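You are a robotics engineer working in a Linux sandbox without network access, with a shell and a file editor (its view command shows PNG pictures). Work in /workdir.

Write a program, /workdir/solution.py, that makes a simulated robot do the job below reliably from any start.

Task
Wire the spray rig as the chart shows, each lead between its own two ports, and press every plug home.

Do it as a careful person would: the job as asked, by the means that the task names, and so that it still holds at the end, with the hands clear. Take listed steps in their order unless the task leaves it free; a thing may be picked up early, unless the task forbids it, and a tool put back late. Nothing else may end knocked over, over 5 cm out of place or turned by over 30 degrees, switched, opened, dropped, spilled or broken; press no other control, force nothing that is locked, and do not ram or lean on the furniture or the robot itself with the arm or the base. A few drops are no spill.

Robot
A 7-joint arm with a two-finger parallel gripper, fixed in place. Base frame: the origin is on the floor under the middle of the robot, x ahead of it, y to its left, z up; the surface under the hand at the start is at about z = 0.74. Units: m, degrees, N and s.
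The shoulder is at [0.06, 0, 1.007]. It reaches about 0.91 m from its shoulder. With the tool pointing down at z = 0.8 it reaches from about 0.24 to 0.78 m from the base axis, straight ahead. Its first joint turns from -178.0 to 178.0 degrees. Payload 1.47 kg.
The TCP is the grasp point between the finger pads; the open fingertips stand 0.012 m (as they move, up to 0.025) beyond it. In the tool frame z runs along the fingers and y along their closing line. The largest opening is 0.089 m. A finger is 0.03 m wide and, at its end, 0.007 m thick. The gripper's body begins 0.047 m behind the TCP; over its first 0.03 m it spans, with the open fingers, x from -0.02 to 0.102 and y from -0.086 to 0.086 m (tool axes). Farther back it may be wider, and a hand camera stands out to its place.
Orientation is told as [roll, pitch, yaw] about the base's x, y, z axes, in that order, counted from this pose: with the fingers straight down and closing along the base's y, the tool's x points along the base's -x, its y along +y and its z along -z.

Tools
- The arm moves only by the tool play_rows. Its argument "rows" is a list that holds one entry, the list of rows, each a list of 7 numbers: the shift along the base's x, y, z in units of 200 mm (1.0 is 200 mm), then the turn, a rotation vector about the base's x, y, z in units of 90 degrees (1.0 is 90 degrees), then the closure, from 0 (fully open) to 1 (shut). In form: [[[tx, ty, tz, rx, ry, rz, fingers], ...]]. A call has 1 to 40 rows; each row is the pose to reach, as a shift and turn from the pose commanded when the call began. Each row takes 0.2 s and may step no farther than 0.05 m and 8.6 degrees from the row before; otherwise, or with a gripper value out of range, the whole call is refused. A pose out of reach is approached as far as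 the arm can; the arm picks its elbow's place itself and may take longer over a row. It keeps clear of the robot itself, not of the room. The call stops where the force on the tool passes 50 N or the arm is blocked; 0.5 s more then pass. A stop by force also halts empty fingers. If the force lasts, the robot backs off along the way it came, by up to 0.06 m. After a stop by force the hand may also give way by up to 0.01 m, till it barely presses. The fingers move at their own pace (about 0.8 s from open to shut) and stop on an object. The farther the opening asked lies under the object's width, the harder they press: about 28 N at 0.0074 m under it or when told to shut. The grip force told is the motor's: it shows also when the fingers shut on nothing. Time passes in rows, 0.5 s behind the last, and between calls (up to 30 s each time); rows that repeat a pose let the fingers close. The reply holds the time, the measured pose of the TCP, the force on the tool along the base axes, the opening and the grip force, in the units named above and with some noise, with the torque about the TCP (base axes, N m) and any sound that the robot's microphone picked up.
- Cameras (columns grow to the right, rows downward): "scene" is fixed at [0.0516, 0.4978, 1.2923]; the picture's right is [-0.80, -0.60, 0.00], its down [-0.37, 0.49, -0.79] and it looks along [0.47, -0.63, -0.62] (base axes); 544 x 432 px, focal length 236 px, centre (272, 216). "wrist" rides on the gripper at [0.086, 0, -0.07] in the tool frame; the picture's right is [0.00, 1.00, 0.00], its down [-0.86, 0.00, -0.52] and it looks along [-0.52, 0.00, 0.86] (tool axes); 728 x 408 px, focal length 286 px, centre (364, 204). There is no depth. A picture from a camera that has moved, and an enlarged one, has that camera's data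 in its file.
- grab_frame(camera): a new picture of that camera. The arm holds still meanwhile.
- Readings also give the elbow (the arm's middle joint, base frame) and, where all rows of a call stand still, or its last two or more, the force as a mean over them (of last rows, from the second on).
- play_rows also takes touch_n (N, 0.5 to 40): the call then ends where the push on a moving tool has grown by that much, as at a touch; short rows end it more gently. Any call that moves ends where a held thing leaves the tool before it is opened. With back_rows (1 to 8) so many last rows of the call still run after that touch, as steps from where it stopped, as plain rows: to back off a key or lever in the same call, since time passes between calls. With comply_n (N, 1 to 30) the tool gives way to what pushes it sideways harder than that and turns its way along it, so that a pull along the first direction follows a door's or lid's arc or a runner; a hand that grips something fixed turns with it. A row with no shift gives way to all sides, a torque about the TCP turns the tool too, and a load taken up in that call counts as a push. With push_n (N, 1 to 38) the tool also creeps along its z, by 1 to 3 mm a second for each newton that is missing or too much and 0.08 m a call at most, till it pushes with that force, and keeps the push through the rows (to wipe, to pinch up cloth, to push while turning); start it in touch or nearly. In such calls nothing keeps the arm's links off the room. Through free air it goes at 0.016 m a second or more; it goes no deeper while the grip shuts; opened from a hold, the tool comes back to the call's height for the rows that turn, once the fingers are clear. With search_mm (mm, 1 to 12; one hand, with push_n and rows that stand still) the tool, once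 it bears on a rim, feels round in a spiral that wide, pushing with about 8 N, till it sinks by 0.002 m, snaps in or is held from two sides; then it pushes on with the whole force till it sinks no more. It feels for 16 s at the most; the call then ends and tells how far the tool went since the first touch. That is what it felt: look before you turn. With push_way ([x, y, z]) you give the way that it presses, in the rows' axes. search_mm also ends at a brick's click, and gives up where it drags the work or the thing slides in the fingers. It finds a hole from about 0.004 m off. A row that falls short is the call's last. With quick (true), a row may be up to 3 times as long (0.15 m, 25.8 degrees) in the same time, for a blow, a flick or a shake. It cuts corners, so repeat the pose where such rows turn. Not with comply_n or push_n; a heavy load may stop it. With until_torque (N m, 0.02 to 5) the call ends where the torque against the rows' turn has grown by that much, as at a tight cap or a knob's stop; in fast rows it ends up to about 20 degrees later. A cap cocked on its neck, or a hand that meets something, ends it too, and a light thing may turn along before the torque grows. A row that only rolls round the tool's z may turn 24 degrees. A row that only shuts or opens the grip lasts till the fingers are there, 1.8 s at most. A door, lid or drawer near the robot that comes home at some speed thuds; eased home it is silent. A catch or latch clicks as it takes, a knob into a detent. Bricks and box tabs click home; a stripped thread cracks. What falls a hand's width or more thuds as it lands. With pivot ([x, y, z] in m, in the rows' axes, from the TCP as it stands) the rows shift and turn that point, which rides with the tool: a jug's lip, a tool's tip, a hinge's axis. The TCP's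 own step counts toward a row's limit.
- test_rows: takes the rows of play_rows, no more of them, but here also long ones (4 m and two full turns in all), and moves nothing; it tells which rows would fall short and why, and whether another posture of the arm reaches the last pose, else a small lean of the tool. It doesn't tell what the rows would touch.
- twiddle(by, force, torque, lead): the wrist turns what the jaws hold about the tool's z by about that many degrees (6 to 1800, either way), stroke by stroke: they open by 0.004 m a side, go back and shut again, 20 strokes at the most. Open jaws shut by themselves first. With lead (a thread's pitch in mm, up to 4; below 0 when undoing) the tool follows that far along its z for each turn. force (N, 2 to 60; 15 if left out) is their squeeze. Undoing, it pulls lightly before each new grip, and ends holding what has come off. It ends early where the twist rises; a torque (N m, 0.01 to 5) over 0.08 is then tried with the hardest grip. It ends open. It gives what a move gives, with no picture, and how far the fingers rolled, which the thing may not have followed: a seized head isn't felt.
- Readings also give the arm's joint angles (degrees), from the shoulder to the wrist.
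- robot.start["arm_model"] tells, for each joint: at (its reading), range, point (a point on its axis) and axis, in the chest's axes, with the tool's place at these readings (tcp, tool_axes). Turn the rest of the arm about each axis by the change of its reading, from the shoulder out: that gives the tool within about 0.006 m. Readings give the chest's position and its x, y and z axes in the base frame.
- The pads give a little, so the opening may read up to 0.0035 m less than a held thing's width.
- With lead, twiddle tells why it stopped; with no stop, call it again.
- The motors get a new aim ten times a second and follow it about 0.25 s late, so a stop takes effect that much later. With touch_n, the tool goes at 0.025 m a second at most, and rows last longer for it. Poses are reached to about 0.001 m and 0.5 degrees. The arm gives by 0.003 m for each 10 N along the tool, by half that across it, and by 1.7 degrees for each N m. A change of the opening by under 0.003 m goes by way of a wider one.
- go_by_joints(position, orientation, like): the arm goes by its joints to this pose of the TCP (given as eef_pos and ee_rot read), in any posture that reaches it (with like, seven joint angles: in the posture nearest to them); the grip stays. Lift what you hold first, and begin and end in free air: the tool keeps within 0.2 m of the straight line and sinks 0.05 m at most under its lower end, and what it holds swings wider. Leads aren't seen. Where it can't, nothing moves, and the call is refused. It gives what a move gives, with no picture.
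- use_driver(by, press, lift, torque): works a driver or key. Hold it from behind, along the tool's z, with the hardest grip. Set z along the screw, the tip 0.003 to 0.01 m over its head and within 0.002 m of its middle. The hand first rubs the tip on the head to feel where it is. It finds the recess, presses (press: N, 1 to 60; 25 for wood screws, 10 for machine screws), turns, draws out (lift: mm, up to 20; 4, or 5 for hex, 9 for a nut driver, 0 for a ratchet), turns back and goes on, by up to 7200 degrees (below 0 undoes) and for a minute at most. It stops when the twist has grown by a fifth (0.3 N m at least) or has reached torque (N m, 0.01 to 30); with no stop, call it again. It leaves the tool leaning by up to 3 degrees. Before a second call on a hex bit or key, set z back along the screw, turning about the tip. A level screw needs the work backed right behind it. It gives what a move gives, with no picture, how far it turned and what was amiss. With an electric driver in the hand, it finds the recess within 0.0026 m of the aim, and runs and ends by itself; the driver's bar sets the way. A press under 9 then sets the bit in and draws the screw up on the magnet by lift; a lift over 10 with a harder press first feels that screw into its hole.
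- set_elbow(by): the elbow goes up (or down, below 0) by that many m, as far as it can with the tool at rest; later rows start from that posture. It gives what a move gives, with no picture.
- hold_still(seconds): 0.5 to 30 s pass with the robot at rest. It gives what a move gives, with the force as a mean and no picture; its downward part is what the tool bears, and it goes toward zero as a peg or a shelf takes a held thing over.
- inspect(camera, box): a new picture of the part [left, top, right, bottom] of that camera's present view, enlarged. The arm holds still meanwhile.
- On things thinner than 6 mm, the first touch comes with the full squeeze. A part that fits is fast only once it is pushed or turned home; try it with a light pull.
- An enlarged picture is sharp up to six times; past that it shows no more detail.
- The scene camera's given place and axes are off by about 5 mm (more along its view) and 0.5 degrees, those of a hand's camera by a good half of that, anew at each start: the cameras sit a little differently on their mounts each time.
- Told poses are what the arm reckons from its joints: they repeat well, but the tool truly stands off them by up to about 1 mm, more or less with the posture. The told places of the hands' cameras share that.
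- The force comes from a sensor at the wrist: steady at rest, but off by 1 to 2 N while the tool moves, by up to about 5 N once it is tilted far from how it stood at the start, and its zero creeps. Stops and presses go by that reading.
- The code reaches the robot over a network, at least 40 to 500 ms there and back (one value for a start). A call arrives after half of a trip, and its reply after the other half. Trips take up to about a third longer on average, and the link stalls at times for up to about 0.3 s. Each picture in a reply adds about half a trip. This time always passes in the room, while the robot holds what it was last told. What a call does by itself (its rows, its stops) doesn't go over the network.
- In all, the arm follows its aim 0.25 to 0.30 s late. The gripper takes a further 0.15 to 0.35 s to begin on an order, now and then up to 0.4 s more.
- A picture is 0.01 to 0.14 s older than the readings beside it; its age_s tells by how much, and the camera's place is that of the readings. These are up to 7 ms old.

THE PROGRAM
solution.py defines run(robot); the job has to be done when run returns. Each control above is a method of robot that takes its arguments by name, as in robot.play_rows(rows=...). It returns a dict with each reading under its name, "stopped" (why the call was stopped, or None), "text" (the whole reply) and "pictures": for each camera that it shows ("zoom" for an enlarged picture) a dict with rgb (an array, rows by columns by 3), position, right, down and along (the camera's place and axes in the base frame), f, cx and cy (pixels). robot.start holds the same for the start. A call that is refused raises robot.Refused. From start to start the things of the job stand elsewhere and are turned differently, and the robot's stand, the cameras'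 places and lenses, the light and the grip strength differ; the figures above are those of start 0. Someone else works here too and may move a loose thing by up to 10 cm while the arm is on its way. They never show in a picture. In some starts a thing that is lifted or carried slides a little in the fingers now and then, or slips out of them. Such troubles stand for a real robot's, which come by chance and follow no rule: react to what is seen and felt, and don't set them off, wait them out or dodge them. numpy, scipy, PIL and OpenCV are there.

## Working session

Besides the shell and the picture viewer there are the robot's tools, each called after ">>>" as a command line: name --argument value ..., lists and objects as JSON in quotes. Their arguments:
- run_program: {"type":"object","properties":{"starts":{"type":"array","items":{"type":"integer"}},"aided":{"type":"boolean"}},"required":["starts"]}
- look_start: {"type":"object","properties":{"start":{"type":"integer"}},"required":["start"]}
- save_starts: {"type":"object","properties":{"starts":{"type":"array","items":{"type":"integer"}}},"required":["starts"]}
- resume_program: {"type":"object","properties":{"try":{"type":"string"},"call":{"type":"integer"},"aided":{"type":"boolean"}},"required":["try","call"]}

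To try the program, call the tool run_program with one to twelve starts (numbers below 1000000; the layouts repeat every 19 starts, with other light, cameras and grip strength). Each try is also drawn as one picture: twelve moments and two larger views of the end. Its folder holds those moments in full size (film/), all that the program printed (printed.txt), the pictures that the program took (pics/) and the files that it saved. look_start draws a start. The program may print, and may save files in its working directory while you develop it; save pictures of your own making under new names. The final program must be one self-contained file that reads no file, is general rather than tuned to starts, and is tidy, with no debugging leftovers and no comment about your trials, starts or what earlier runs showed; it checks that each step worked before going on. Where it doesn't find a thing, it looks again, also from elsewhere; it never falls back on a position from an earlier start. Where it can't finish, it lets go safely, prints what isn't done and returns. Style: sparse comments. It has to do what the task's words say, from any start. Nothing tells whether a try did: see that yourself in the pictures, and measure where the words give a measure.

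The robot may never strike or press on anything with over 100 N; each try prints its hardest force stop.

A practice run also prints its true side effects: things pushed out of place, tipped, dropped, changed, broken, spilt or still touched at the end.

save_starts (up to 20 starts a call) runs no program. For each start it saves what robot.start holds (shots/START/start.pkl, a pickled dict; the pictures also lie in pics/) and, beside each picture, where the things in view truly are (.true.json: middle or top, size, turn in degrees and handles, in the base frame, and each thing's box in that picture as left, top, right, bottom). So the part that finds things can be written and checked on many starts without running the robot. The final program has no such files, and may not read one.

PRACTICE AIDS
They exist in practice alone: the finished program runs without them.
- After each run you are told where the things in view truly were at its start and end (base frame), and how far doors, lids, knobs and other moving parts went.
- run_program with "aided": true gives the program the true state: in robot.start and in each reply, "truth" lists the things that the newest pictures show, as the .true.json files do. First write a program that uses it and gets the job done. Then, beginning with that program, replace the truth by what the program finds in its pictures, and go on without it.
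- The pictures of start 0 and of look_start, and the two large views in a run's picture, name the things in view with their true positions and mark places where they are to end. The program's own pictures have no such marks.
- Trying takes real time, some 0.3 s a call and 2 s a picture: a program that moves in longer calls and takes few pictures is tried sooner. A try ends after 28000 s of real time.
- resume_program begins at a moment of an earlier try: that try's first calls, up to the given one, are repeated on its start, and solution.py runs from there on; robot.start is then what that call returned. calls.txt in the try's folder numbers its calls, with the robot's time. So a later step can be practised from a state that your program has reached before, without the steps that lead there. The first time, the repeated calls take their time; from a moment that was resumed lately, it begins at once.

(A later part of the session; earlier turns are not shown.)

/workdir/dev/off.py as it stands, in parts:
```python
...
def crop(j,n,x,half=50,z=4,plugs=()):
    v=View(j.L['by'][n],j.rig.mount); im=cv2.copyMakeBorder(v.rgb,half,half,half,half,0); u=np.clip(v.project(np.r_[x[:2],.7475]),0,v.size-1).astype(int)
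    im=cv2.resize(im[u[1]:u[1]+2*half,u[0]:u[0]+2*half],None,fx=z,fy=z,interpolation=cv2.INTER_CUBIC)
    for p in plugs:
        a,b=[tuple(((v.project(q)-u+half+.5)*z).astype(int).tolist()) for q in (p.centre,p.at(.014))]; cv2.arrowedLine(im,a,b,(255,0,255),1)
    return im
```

>>> run_program --starts '[4018,4019,4020,4021,4022,4023,4024,4025,4026,4027]'

```text
start 4018: the program ran to its end; ended at 623 s after 281 calls; force stops 0; side effects: none; picture: runs/022_start4018/film.png
truly, at the start (base frame, m): red lead middle [0.566, 0.033, 0.743]; red plug middle [0.563, -0.114, 0.747], turned 99.0 degrees; red plug middle [0.608, -0.097, 0.747], turned 112.0 degrees; blue lead middle [0.392, -0.367, 0.743]; blue plug middle [0.449, -0.236, 0.747], turned 157.0 degrees; blue plug middle [0.489, -0.262, 0.747], turned 154.0 degrees; yellow lead middle [0.479, 0.152, 0.743]; yellow plug middle [0.477, 0.009, 0.747], turned -18.0 degrees; yellow plug middle [0.524, 0.016, 0.747], turned 28.0 degrees; green lead middle [0.597, -0.305, 0.743]; green plug middle [0.618, -0.164, 0.747], turned -62.0 degrees; green plug middle [0.664, -0.179, 0.747], turned -40.0 degrees
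truly, at the end (base frame, m): red lead middle [0.547, -0.027, 0.753]; red plug middle [0.666, -0.176, 0.772], turned 126.0 degrees; red plug middle [0.666, 0.11, 0.772], turned -116.0 degrees; blue lead middle [0.535, -0.12, 0.752]; blue plug middle [0.666, -0.01, 0.772], turned 76.0 degrees; blue plug middle [0.666, -0.224, 0.772], turned 34.0 degrees; yellow lead middle [0.542, -0.258, 0.754]; yellow plug middle [0.666, -0.39, 0.772], turned 90.0 degrees; yellow plug middle [0.666, -0.128, 0.772], turned 118.0 degrees; green lead middle [0.539, -0.393, 0.752]; green plug middle [0.666, -0.272, 0.772], turned 68.0 degrees; green plug middle [0.666, -0.51, 0.772], turned -89.0 degrees; wiring chart middle [0.883, -0.262, 0.918], turned -91.0 degrees
All plugs are home.

start 4019: the program ran to its end; ended at 620 s after 262 calls; force stops 0; side effects: none; picture: runs/022_start4019/film.png
truly, at the start (base frame, m): red lead middle [0.594, 0.125, 0.743]; red plug middle [0.595, -0.019, 0.747], turned -8.0 degrees; red plug middle [0.642, -0.01, 0.747], turned -18.0 degrees; blue lead middle [0.422, -0.305, 0.743]; blue plug middle [0.454, -0.164, 0.747], turned -144.0 degrees; blue plug middle [0.482, -0.18, 0.748], turned -107.0 degrees; yellow lead middle [0.477, 0.089, 0.743]; yellow plug middle [0.477, -0.054, 0.747], turned -16.0 degrees; yellow plug middle [0.524, -0.046, 0.747], turned 29.0 degrees; green lead middle [0.519, -0.235, 0.744]; green plug middle [0.579, -0.108, 0.747], turned -43.0 degrees; green plug middle [0.621, -0.131, 0.747], turned -2.0 degrees
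truly, at the end (base frame, m): red lead middle [0.607, 0.094, 0.753]; red plug middle [0.716, -0.076, 0.772], turned 67.0 degrees; red plug middle [0.716, 0.21, 0.772], turned 7.0 degrees; blue lead middle [0.612, -0.074, 0.756]; blue plug middle [0.716, 0.09, 0.772], turned 171.0 degrees; blue plug middle [0.716, -0.124, 0.772], turned 58.0 degrees; yellow lead middle [0.597, -0.147, 0.755]; yellow plug middle [0.716, -0.29, 0.772], turned 90.0 degrees; yellow plug middle [0.716, -0.028, 0.772], turned -126.0 degrees; green lead middle [0.593, -0.266, 0.754]; green plug middle [0.716, -0.172, 0.772], turned 42.0 degrees; green plug middle [0.716, -0.41, 0.772], turned 45.0 degrees; wiring chart middle [0.92, -0.118, 0.918], turned -88.0 degrees
All plugs are home.

start 4020: the program ran to its end; ended at 738 s after 328 calls; force stops 0; side effects: none; picture: runs/022_start4020/film.png
truly, at the start (base frame, m): red lead middle [0.527, -0.124, 0.743]; red plug middle [0.528, -0.27, 0.747], turned 103.0 degrees; red plug middle [0.57, -0.247, 0.747], turned 150.0 degrees; blue lead middle [0.4, -0.504, 0.743]; blue plug middle [0.45, -0.371, 0.747], turned 160.0 degrees; blue plug middle [0.491, -0.395, 0.747], turned 157.0 degrees; yellow lead middle [0.488, 0.011, 0.743]; yellow plug middle [0.427, -0.118, 0.747], turned -42.0 degrees; yellow plug middle [0.474, -0.131, 0.747], turned 52.0 degrees; green lead middle [0.57, -0.451, 0.743]; green plug middle [0.622, -0.319, 0.747], turned -75.0 degrees; green plug middle [0.663, -0.343, 0.747], turned -52.0 degrees
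truly, at the end (base frame, m): red lead middle [0.597, -0.06, 0.758]; red plug middle [0.666, -0.226, 0.772], turned 76.0 degrees; red plug middle [0.666, 0.06, 0.772], turned 1.0 degrees; blue lead middle [0.535, -0.17, 0.754]; blue plug middle [0.666, -0.06, 0.772], turned 131.0 degrees; blue plug middle [0.666, -0.274, 0.772], turned 69.0 degrees; yellow lead middle [0.542, -0.307, 0.754]; yellow plug middle [0.666, -0.44, 0.772], turned 89.0 degrees; yellow plug middle [0.666, -0.178, 0.772], turned -74.0 degrees; green lead middle [0.577, -0.415, 0.757]; green plug middle [0.666, -0.56, 0.772], turned -90.0 degrees; green plug middle [0.666, -0.322, 0.772], turned -90.0 degrees; wiring chart middle [0.871, -0.232, 0.918], turned -89.0 degrees
All plugs are home.

start 4021: the program ran to its end; ended at 798 s after 314 calls; force stops 0; side effects: none; picture: runs/022_start4021/film.png
truly, at the start (base frame, m): red lead middle [0.518, 0.035, 0.747]; red plug middle [0.575, -0.095, 0.747], turned 148.0 degrees; red plug middle [0.615, -0.068, 0.747], turned -56.0 degrees; blue lead middle [0.369, -0.222, 0.743]; blue plug middle [0.403, -0.083, 0.747], turned 167.0 degrees; blue plug middle [0.447, -0.102, 0.747], turned 164.0 degrees; yellow lead middle [0.532, 0.146, 0.743]; yellow plug middle [0.486, 0.011, 0.747], turned 160.0 degrees; yellow plug middle [0.533, 0.004, 0.747], turned 79.0 degrees; green lead middle [0.577, -0.316, 0.743]; green plug middle [0.518, -0.186, 0.747], turned -29.0 degrees; green plug middle [0.565, -0.174, 0.747], turned -7.0 degrees
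truly, at the end (base frame, m): red lead middle [0.574, 0.064, 0.757]; red plug middle [0.666, -0.076, 0.772], turned -85.0 degrees; red plug middle [0.666, 0.21, 0.772], turned -76.0 degrees; blue lead middle [0.535, -0.016, 0.755]; blue plug middle [0.666, 0.09, 0.772], turned 172.0 degrees; blue plug middle [0.666, -0.124, 0.772], turned -154.0 degrees; yellow lead middle [0.586, -0.144, 0.759]; yellow plug middle [0.666, -0.028, 0.772], turned 72.0 degrees; yellow plug middle [0.666, -0.29, 0.772], turned 41.0 degrees; green lead middle [0.594, -0.317, 0.76]; green plug middle [0.666, -0.172, 0.772], turned 90.0 degrees; green plug middle [0.666, -0.41, 0.772], turned -110.0 degrees; wiring chart middle [0.875, -0.09, 0.918], turned -88.0 degrees
All plugs are home.

start 4022: the program ran to its end; ended at 762 s after 323 calls; force stops 0; side effects: none; picture: runs/022_start4022/film.png
truly, at the start (base frame, m): red lead middle [0.636, -0.001, 0.743]; red plug middle [0.576, -0.124, 0.747], turned 38.0 degrees; red plug middle [0.618, -0.147, 0.747], turned 64.0 degrees; blue lead middle [0.461, -0.325, 0.744]; blue plug middle [0.408, -0.193, 0.747], turned 170.0 degrees; blue plug middle [0.455, -0.183, 0.747], turned 177.0 degrees; yellow lead middle [0.461, 0.086, 0.743]; yellow plug middle [0.456, -0.056, 0.747], turned -19.0 degrees; yellow plug middle [0.504, -0.05, 0.747], turned 27.0 degrees; green lead middle [0.545, -0.392, 0.744]; green plug middle [0.589, -0.262, 0.747], turned -94.0 degrees; green plug middle [0.636, -0.277, 0.747], turned 177.0 degrees
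truly, at the end (base frame, m): red lead middle [0.546, -0.038, 0.752]; red plug middle [0.666, -0.176, 0.772], turned 58.0 degrees; red plug middle [0.666, 0.11, 0.772], turned -91.0 degrees; blue lead middle [0.552, -0.161, 0.754]; blue plug middle [0.666, -0.01, 0.772], turned 110.0 degrees; blue plug middle [0.666, -0.224, 0.772], turned -75.0 degrees; yellow lead middle [0.542, -0.257, 0.755]; yellow plug middle [0.666, -0.39, 0.772], turned 89.0 degrees; yellow plug middle [0.666, -0.128, 0.772], turned -72.0 degrees; green lead middle [0.541, -0.374, 0.752]; green plug middle [0.666, -0.272, 0.772], turned -145.0 degrees; green plug middle [0.666, -0.51, 0.772], turned -90.0 degrees; wiring chart middle [0.872, -0.17, 0.918], turned -92.0 degrees
All plugs are home.

start 4023: the program ran to its end; ended at 623 s after 279 calls; force stops 0; side effects: none; picture: runs/022_start4023/film.png
truly, at the start (base frame, m): red lead middle [0.613, 0.055, 0.743]; red plug middle [0.582, -0.085, 0.747], turned -20.0 degrees; red plug middle [0.63, -0.087, 0.747], turned -31.0 degrees; blue lead middle [0.529, -0.261, 0.743]; blue plug middle [0.434, -0.155, 0.747], turned -140.0 degrees; blue plug middle [0.474, -0.129, 0.747], turned -134.0 degrees; yellow lead middle [0.428, 0.114, 0.743]; yellow plug middle [0.441, -0.028, 0.747], turned -11.0 degrees; yellow plug middle [0.487, -0.016, 0.747], turned 34.0 degrees; green lead middle [0.599, -0.311, 0.744]; green plug middle [0.54, -0.187, 0.747], turned 35.0 degrees; green plug middle [0.584, -0.166, 0.747], turned 97.0 degrees
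truly, at the end (base frame, m): red lead middle [0.545, 0.017, 0.752]; red plug middle [0.666, -0.126, 0.772], turned 125.0 degrees; red plug middle [0.666, 0.16, 0.772], turned -123.0 degrees; blue lead middle [0.535, -0.071, 0.753]; blue plug middle [0.666, 0.04, 0.772], turned 69.0 degrees; blue plug middle [0.666, -0.174, 0.772], turned 79.0 degrees; yellow lead middle [0.542, -0.208, 0.754]; yellow plug middle [0.666, -0.34, 0.772], turned 86.0 degrees; yellow plug middle [0.666, -0.078, 0.772], turned 30.0 degrees; green lead middle [0.589, -0.371, 0.76]; green plug middle [0.666, -0.222, 0.772], turned 94.0 degrees; green plug middle [0.666, -0.46, 0.772], turned -130.0 degrees; wiring chart middle [0.876, -0.173, 0.918], turned -91.0 degrees
All plugs are home.

start 4024: the program ran to its end; ended at 959 s after 420 calls; force stops 0; side effects: none; picture: runs/022_start4024/film.png
truly, at the start (base frame, m): red lead middle [0.657, 0.009, 0.743]; red plug middle [0.624, -0.11, 0.747], turned 7.0 degrees; red plug middle [0.66, -0.139, 0.747], turned 120.0 degrees; blue lead middle [0.557, -0.329, 0.743]; blue plug middle [0.481, -0.208, 0.747], turned -148.0 degrees; blue plug middle [0.526, -0.189, 0.747], turned -150.0 degrees; yellow lead middle [0.53, 0.05, 0.743]; yellow plug middle [0.509, -0.091, 0.747], turned -25.0 degrees; yellow plug middle [0.557, -0.09, 0.747], turned 20.0 degrees; green lead middle [0.646, -0.447, 0.743]; green plug middle [0.609, -0.32, 0.747], turned -86.0 degrees; green plug middle [0.654, -0.302, 0.747], turned -59.0 degrees
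truly, at the end (base frame, m): red lead middle [0.573, 0.021, 0.758]; red plug middle [0.666, -0.126, 0.772], turned 179.0 degrees; red plug middle [0.666, 0.16, 0.772], turned -14.0 degrees; blue lead middle [0.535, -0.07, 0.754]; blue plug middle [0.666, 0.04, 0.772], turned 170.0 degrees; blue plug middle [0.666, -0.174, 0.772], turned -21.0 degrees; yellow lead middle [0.542, -0.209, 0.753]; yellow plug middle [0.666, -0.34, 0.772], turned 88.0 degrees; yellow plug middle [0.666, -0.078, 0.772], turned 149.0 degrees; green lead middle [0.54, -0.323, 0.752]; green plug middle [0.666, -0.222, 0.772], turned -32.0 degrees; green plug middle [0.666, -0.46, 0.772], turned 56.0 degrees; wiring chart middle [0.87, -0.111, 0.918], turned -90.0 degrees
Trying again: the fingers came down on something.
Trying again: the fingers did not shut on the cable alone.
All plugs are home.

start 4025: the program ran to its end; ended at 614 s after 284 calls; force stops 0; side effects: none; picture: runs/022_start4025/film.png
truly, at the start (base frame, m): red lead middle [0.637, 0.055, 0.743]; red plug middle [0.59, -0.08, 0.747], turned -27.0 degrees; red plug middle [0.637, -0.088, 0.747], turned -38.0 degrees; blue lead middle [0.48, -0.269, 0.743]; blue plug middle [0.427, -0.147, 0.747], turned 163.0 degrees; blue plug middle [0.469, -0.123, 0.747], turned 113.0 degrees; yellow lead middle [0.468, 0.125, 0.743]; yellow plug middle [0.447, -0.016, 0.747], turned -25.0 degrees; yellow plug middle [0.495, -0.015, 0.747], turned 20.0 degrees; green lead middle [0.542, -0.346, 0.743]; green plug middle [0.517, -0.206, 0.747], turned -50.0 degrees; green plug middle [0.565, -0.205, 0.747], turned -21.0 degrees
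truly, at the end (base frame, m): red lead middle [0.546, 0.018, 0.752]; red plug middle [0.666, -0.126, 0.772], turned 154.0 degrees; red plug middle [0.666, 0.16, 0.772], turned -104.0 degrees; blue lead middle [0.536, -0.06, 0.753]; blue plug middle [0.666, 0.04, 0.772], turned 99.0 degrees; blue plug middle [0.666, -0.174, 0.772], turned 86.0 degrees; yellow lead middle [0.542, -0.208, 0.754]; yellow plug middle [0.666, -0.34, 0.772], turned 87.0 degrees; yellow plug middle [0.666, -0.078, 0.772], turned 83.0 degrees; green lead middle [0.539, -0.341, 0.752]; green plug middle [0.666, -0.222, 0.772], turned 20.0 degrees; green plug middle [0.666, -0.46, 0.772], turned -99.0 degrees; wiring chart middle [0.88, -0.194, 0.918], turned -91.0 degrees
All plugs are home.

start 4026: the program ran to its end; ended at 687 s after 304 calls; force stops 0; side effects: none; picture: runs/022_start4026/film.png
truly, at the start (base frame, m): red lead middle [0.581, 0.094, 0.743]; red plug middle [0.629, -0.041, 0.747], turned 12.0 degrees; red plug middle [0.671, -0.018, 0.747], turned 1.0 degrees; blue lead middle [0.499, -0.246, 0.743]; blue plug middle [0.578, -0.13, 0.747], turned 64.0 degrees; blue plug middle [0.615, -0.16, 0.747], turned 50.0 degrees; yellow lead middle [0.487, 0.054, 0.743]; yellow plug middle [0.462, -0.087, 0.747], turned -27.0 degrees; yellow plug middle [0.51, -0.087, 0.747], turned 19.0 degrees; green lead middle [0.547, -0.405, 0.743]; green plug middle [0.526, -0.264, 0.747], turned -166.0 degrees; green plug middle [0.574, -0.265, 0.747], turned -23.0 degrees
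truly, at the end (base frame, m): red lead middle [0.545, 0.018, 0.754]; red plug middle [0.666, -0.126, 0.772], turned 122.0 degrees; red plug middle [0.666, 0.16, 0.772], turned -122.0 degrees; blue lead middle [0.537, -0.064, 0.752]; blue plug middle [0.666, 0.04, 0.772], turned 69.0 degrees; blue plug middle [0.666, -0.174, 0.772], turned 43.0 degrees; yellow lead middle [0.542, -0.207, 0.755]; yellow plug middle [0.666, -0.34, 0.772], turned 87.0 degrees; yellow plug middle [0.666, -0.078, 0.772], turned -102.0 degrees; green lead middle [0.541, -0.342, 0.753]; green plug middle [0.666, -0.222, 0.772], turned 113.0 degrees; green plug middle [0.666, -0.46, 0.772], turned -141.0 degrees; wiring chart middle [0.878, -0.121, 0.918], turned -92.0 degrees
All plugs are home.

start 4027: the program ran to its end; ended at 717 s after 276 calls; force stops 0; side effects: none; picture: runs/022_start4027/film.png
truly, at the start (base frame, m): red lead middle [0.621, 0.181, 0.743]; red plug middle [0.588, 0.048, 0.747], turned 54.0 degrees; red plug middle [0.634, 0.035, 0.747], turned 76.0 degrees; blue lead middle [0.505, -0.224, 0.743]; blue plug middle [0.504, -0.081, 0.747], turned -179.0 degrees; blue plug middle [0.551, -0.089, 0.747], turned 178.0 degrees; yellow lead middle [0.381, 0.05, 0.743]; yellow plug middle [0.396, -0.091, 0.747], turned -10.0 degrees; yellow plug middle [0.442, -0.078, 0.747], turned 35.0 degrees; green lead middle [0.653, -0.319, 0.743]; green plug middle [0.612, -0.195, 0.747], turned 141.0 degrees; green plug middle [0.654, -0.173, 0.747], turned 92.0 degrees
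truly, at the end (base frame, m): red lead middle [0.546, 0.063, 0.753]; red plug middle [0.666, -0.076, 0.772], turned 6.0 degrees; red plug middle [0.666, 0.21, 0.772], turned -66.0 degrees; blue lead middle [0.535, -0.016, 0.753]; blue plug middle [0.666, 0.09, 0.772], turned -111.0 degrees; blue plug middle [0.666, -0.124, 0.772], turned 166.0 degrees; yellow lead middle [0.55, -0.163, 0.756]; yellow plug middle [0.666, -0.29, 0.772], turned 36.0 degrees; yellow plug middle [0.666, -0.028, 0.772], turned 99.0 degrees; green lead middle [0.541, -0.277, 0.752]; green plug middle [0.666, -0.172, 0.772], turned -71.0 degrees; green plug middle [0.666, -0.41, 0.772], turned 51.0 degrees; wiring chart middle [0.866, -0.033, 0.918], turned -89.0 degrees
All plugs are home.
```

```bash
cd /workdir/runs; python3 - <<'EOF'
from PIL import Image, ImageDraw
import glob
o=Image.new('RGB',(330+8*170,10*150),'white')
for r,s in enumerate(range(4018,4028)):
    z=sorted(glob.glob(f'022_start{s}/pics/*_zoom.png'))
    o.paste(Image.open(z[0]).convert('RGB').resize((268,150)),(60,150*r))
    for i,f in enumerate(z[-8:]):
        m=Image.open(f).convert('RGB'); w,h=m.size
        o.paste(m.crop((int(w*.15),0,int(w*.85),h)).resize((168,148)),(330+170*i,150*r))
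    ImageDraw.Draw(o).text((10,150*r+70),str(s),fill='black')
o.save('/tmp/m.png')
EOF
cmp /workdir/solution.py 022_start4027/solution.py && echo same
```

```text
same
```

View /tmp/m.png

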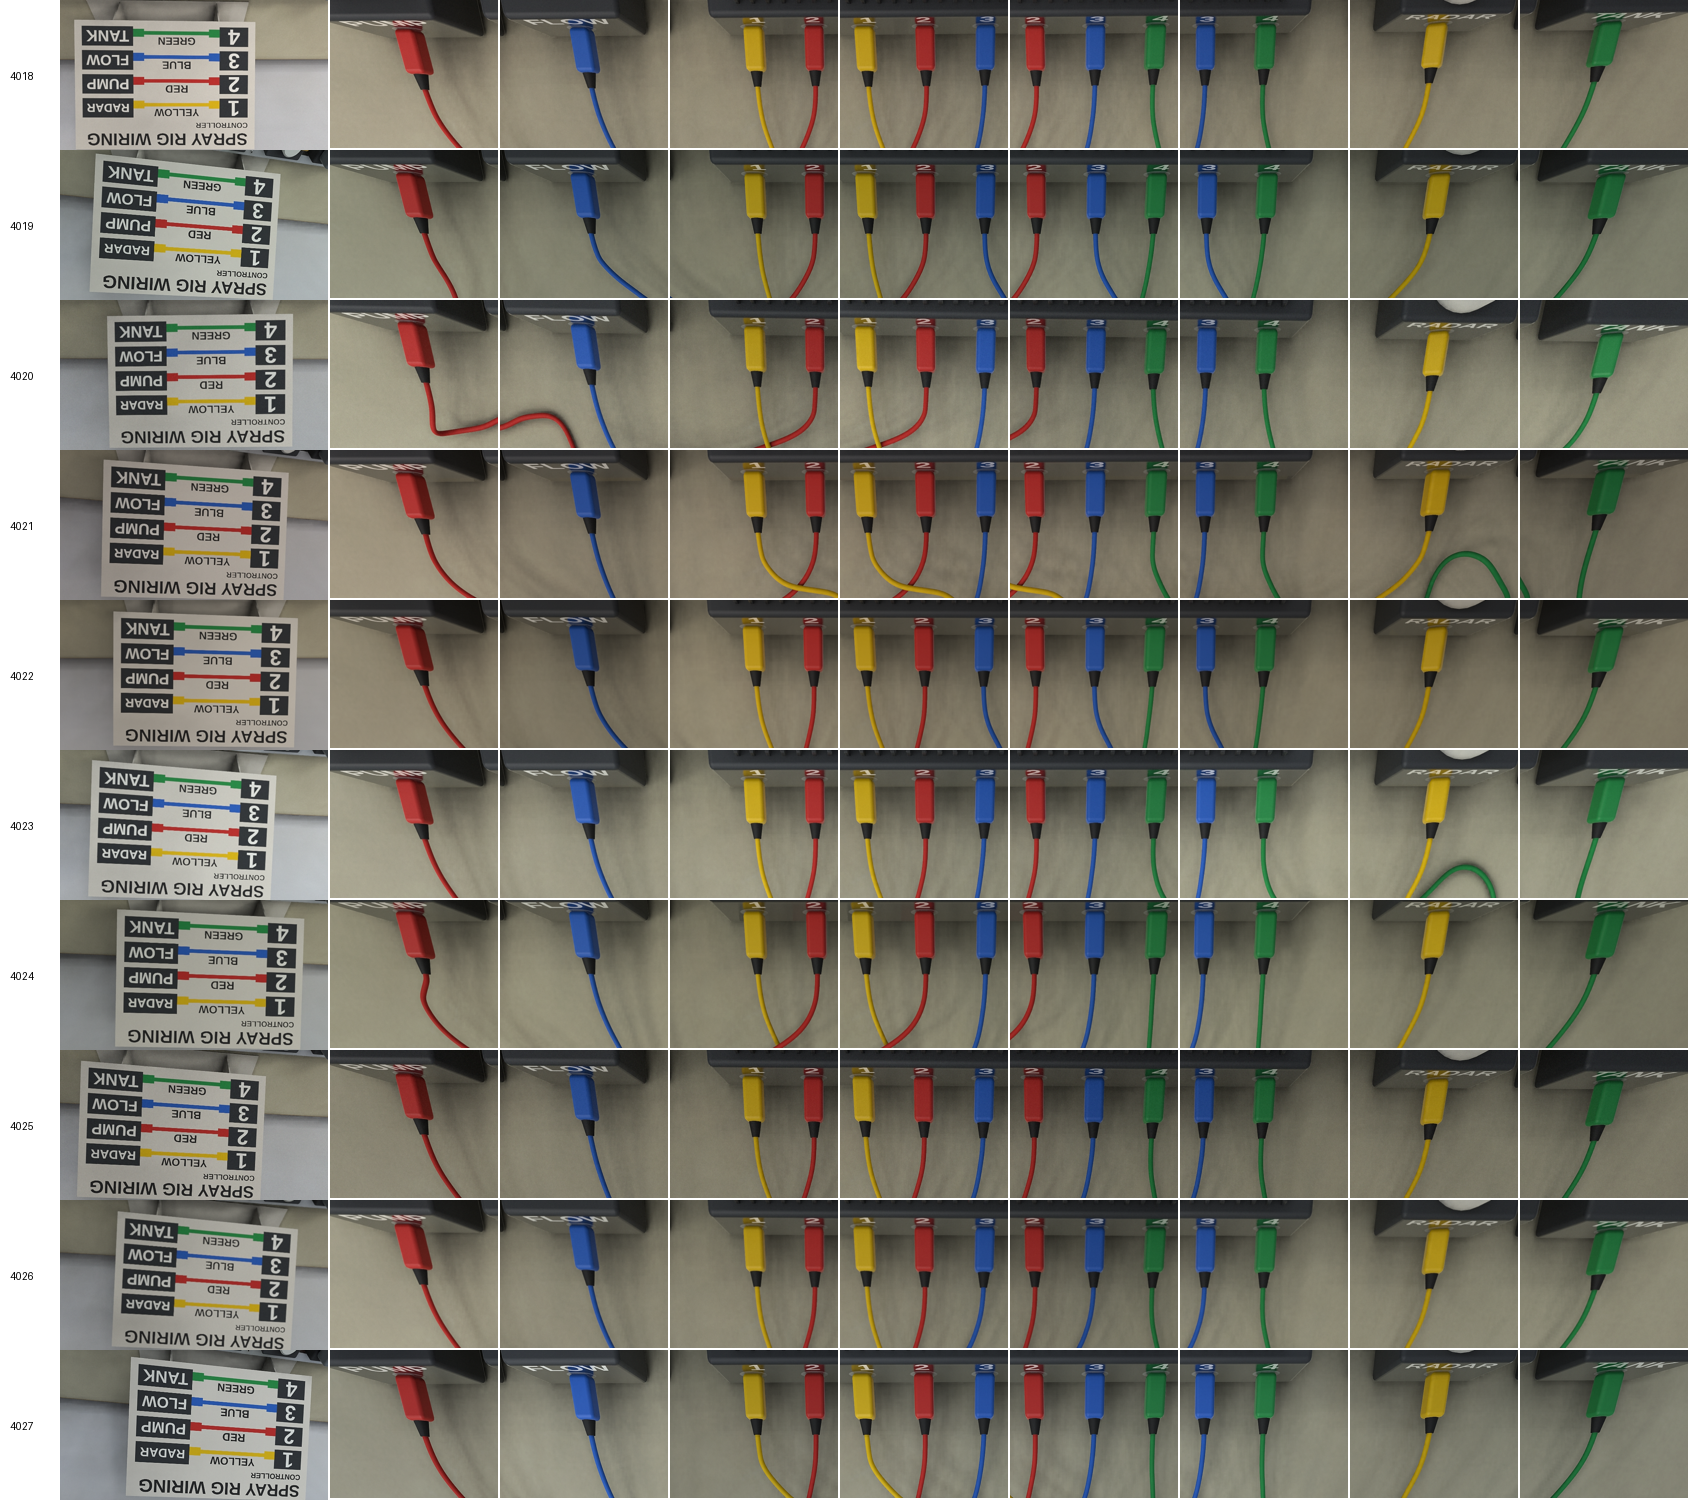

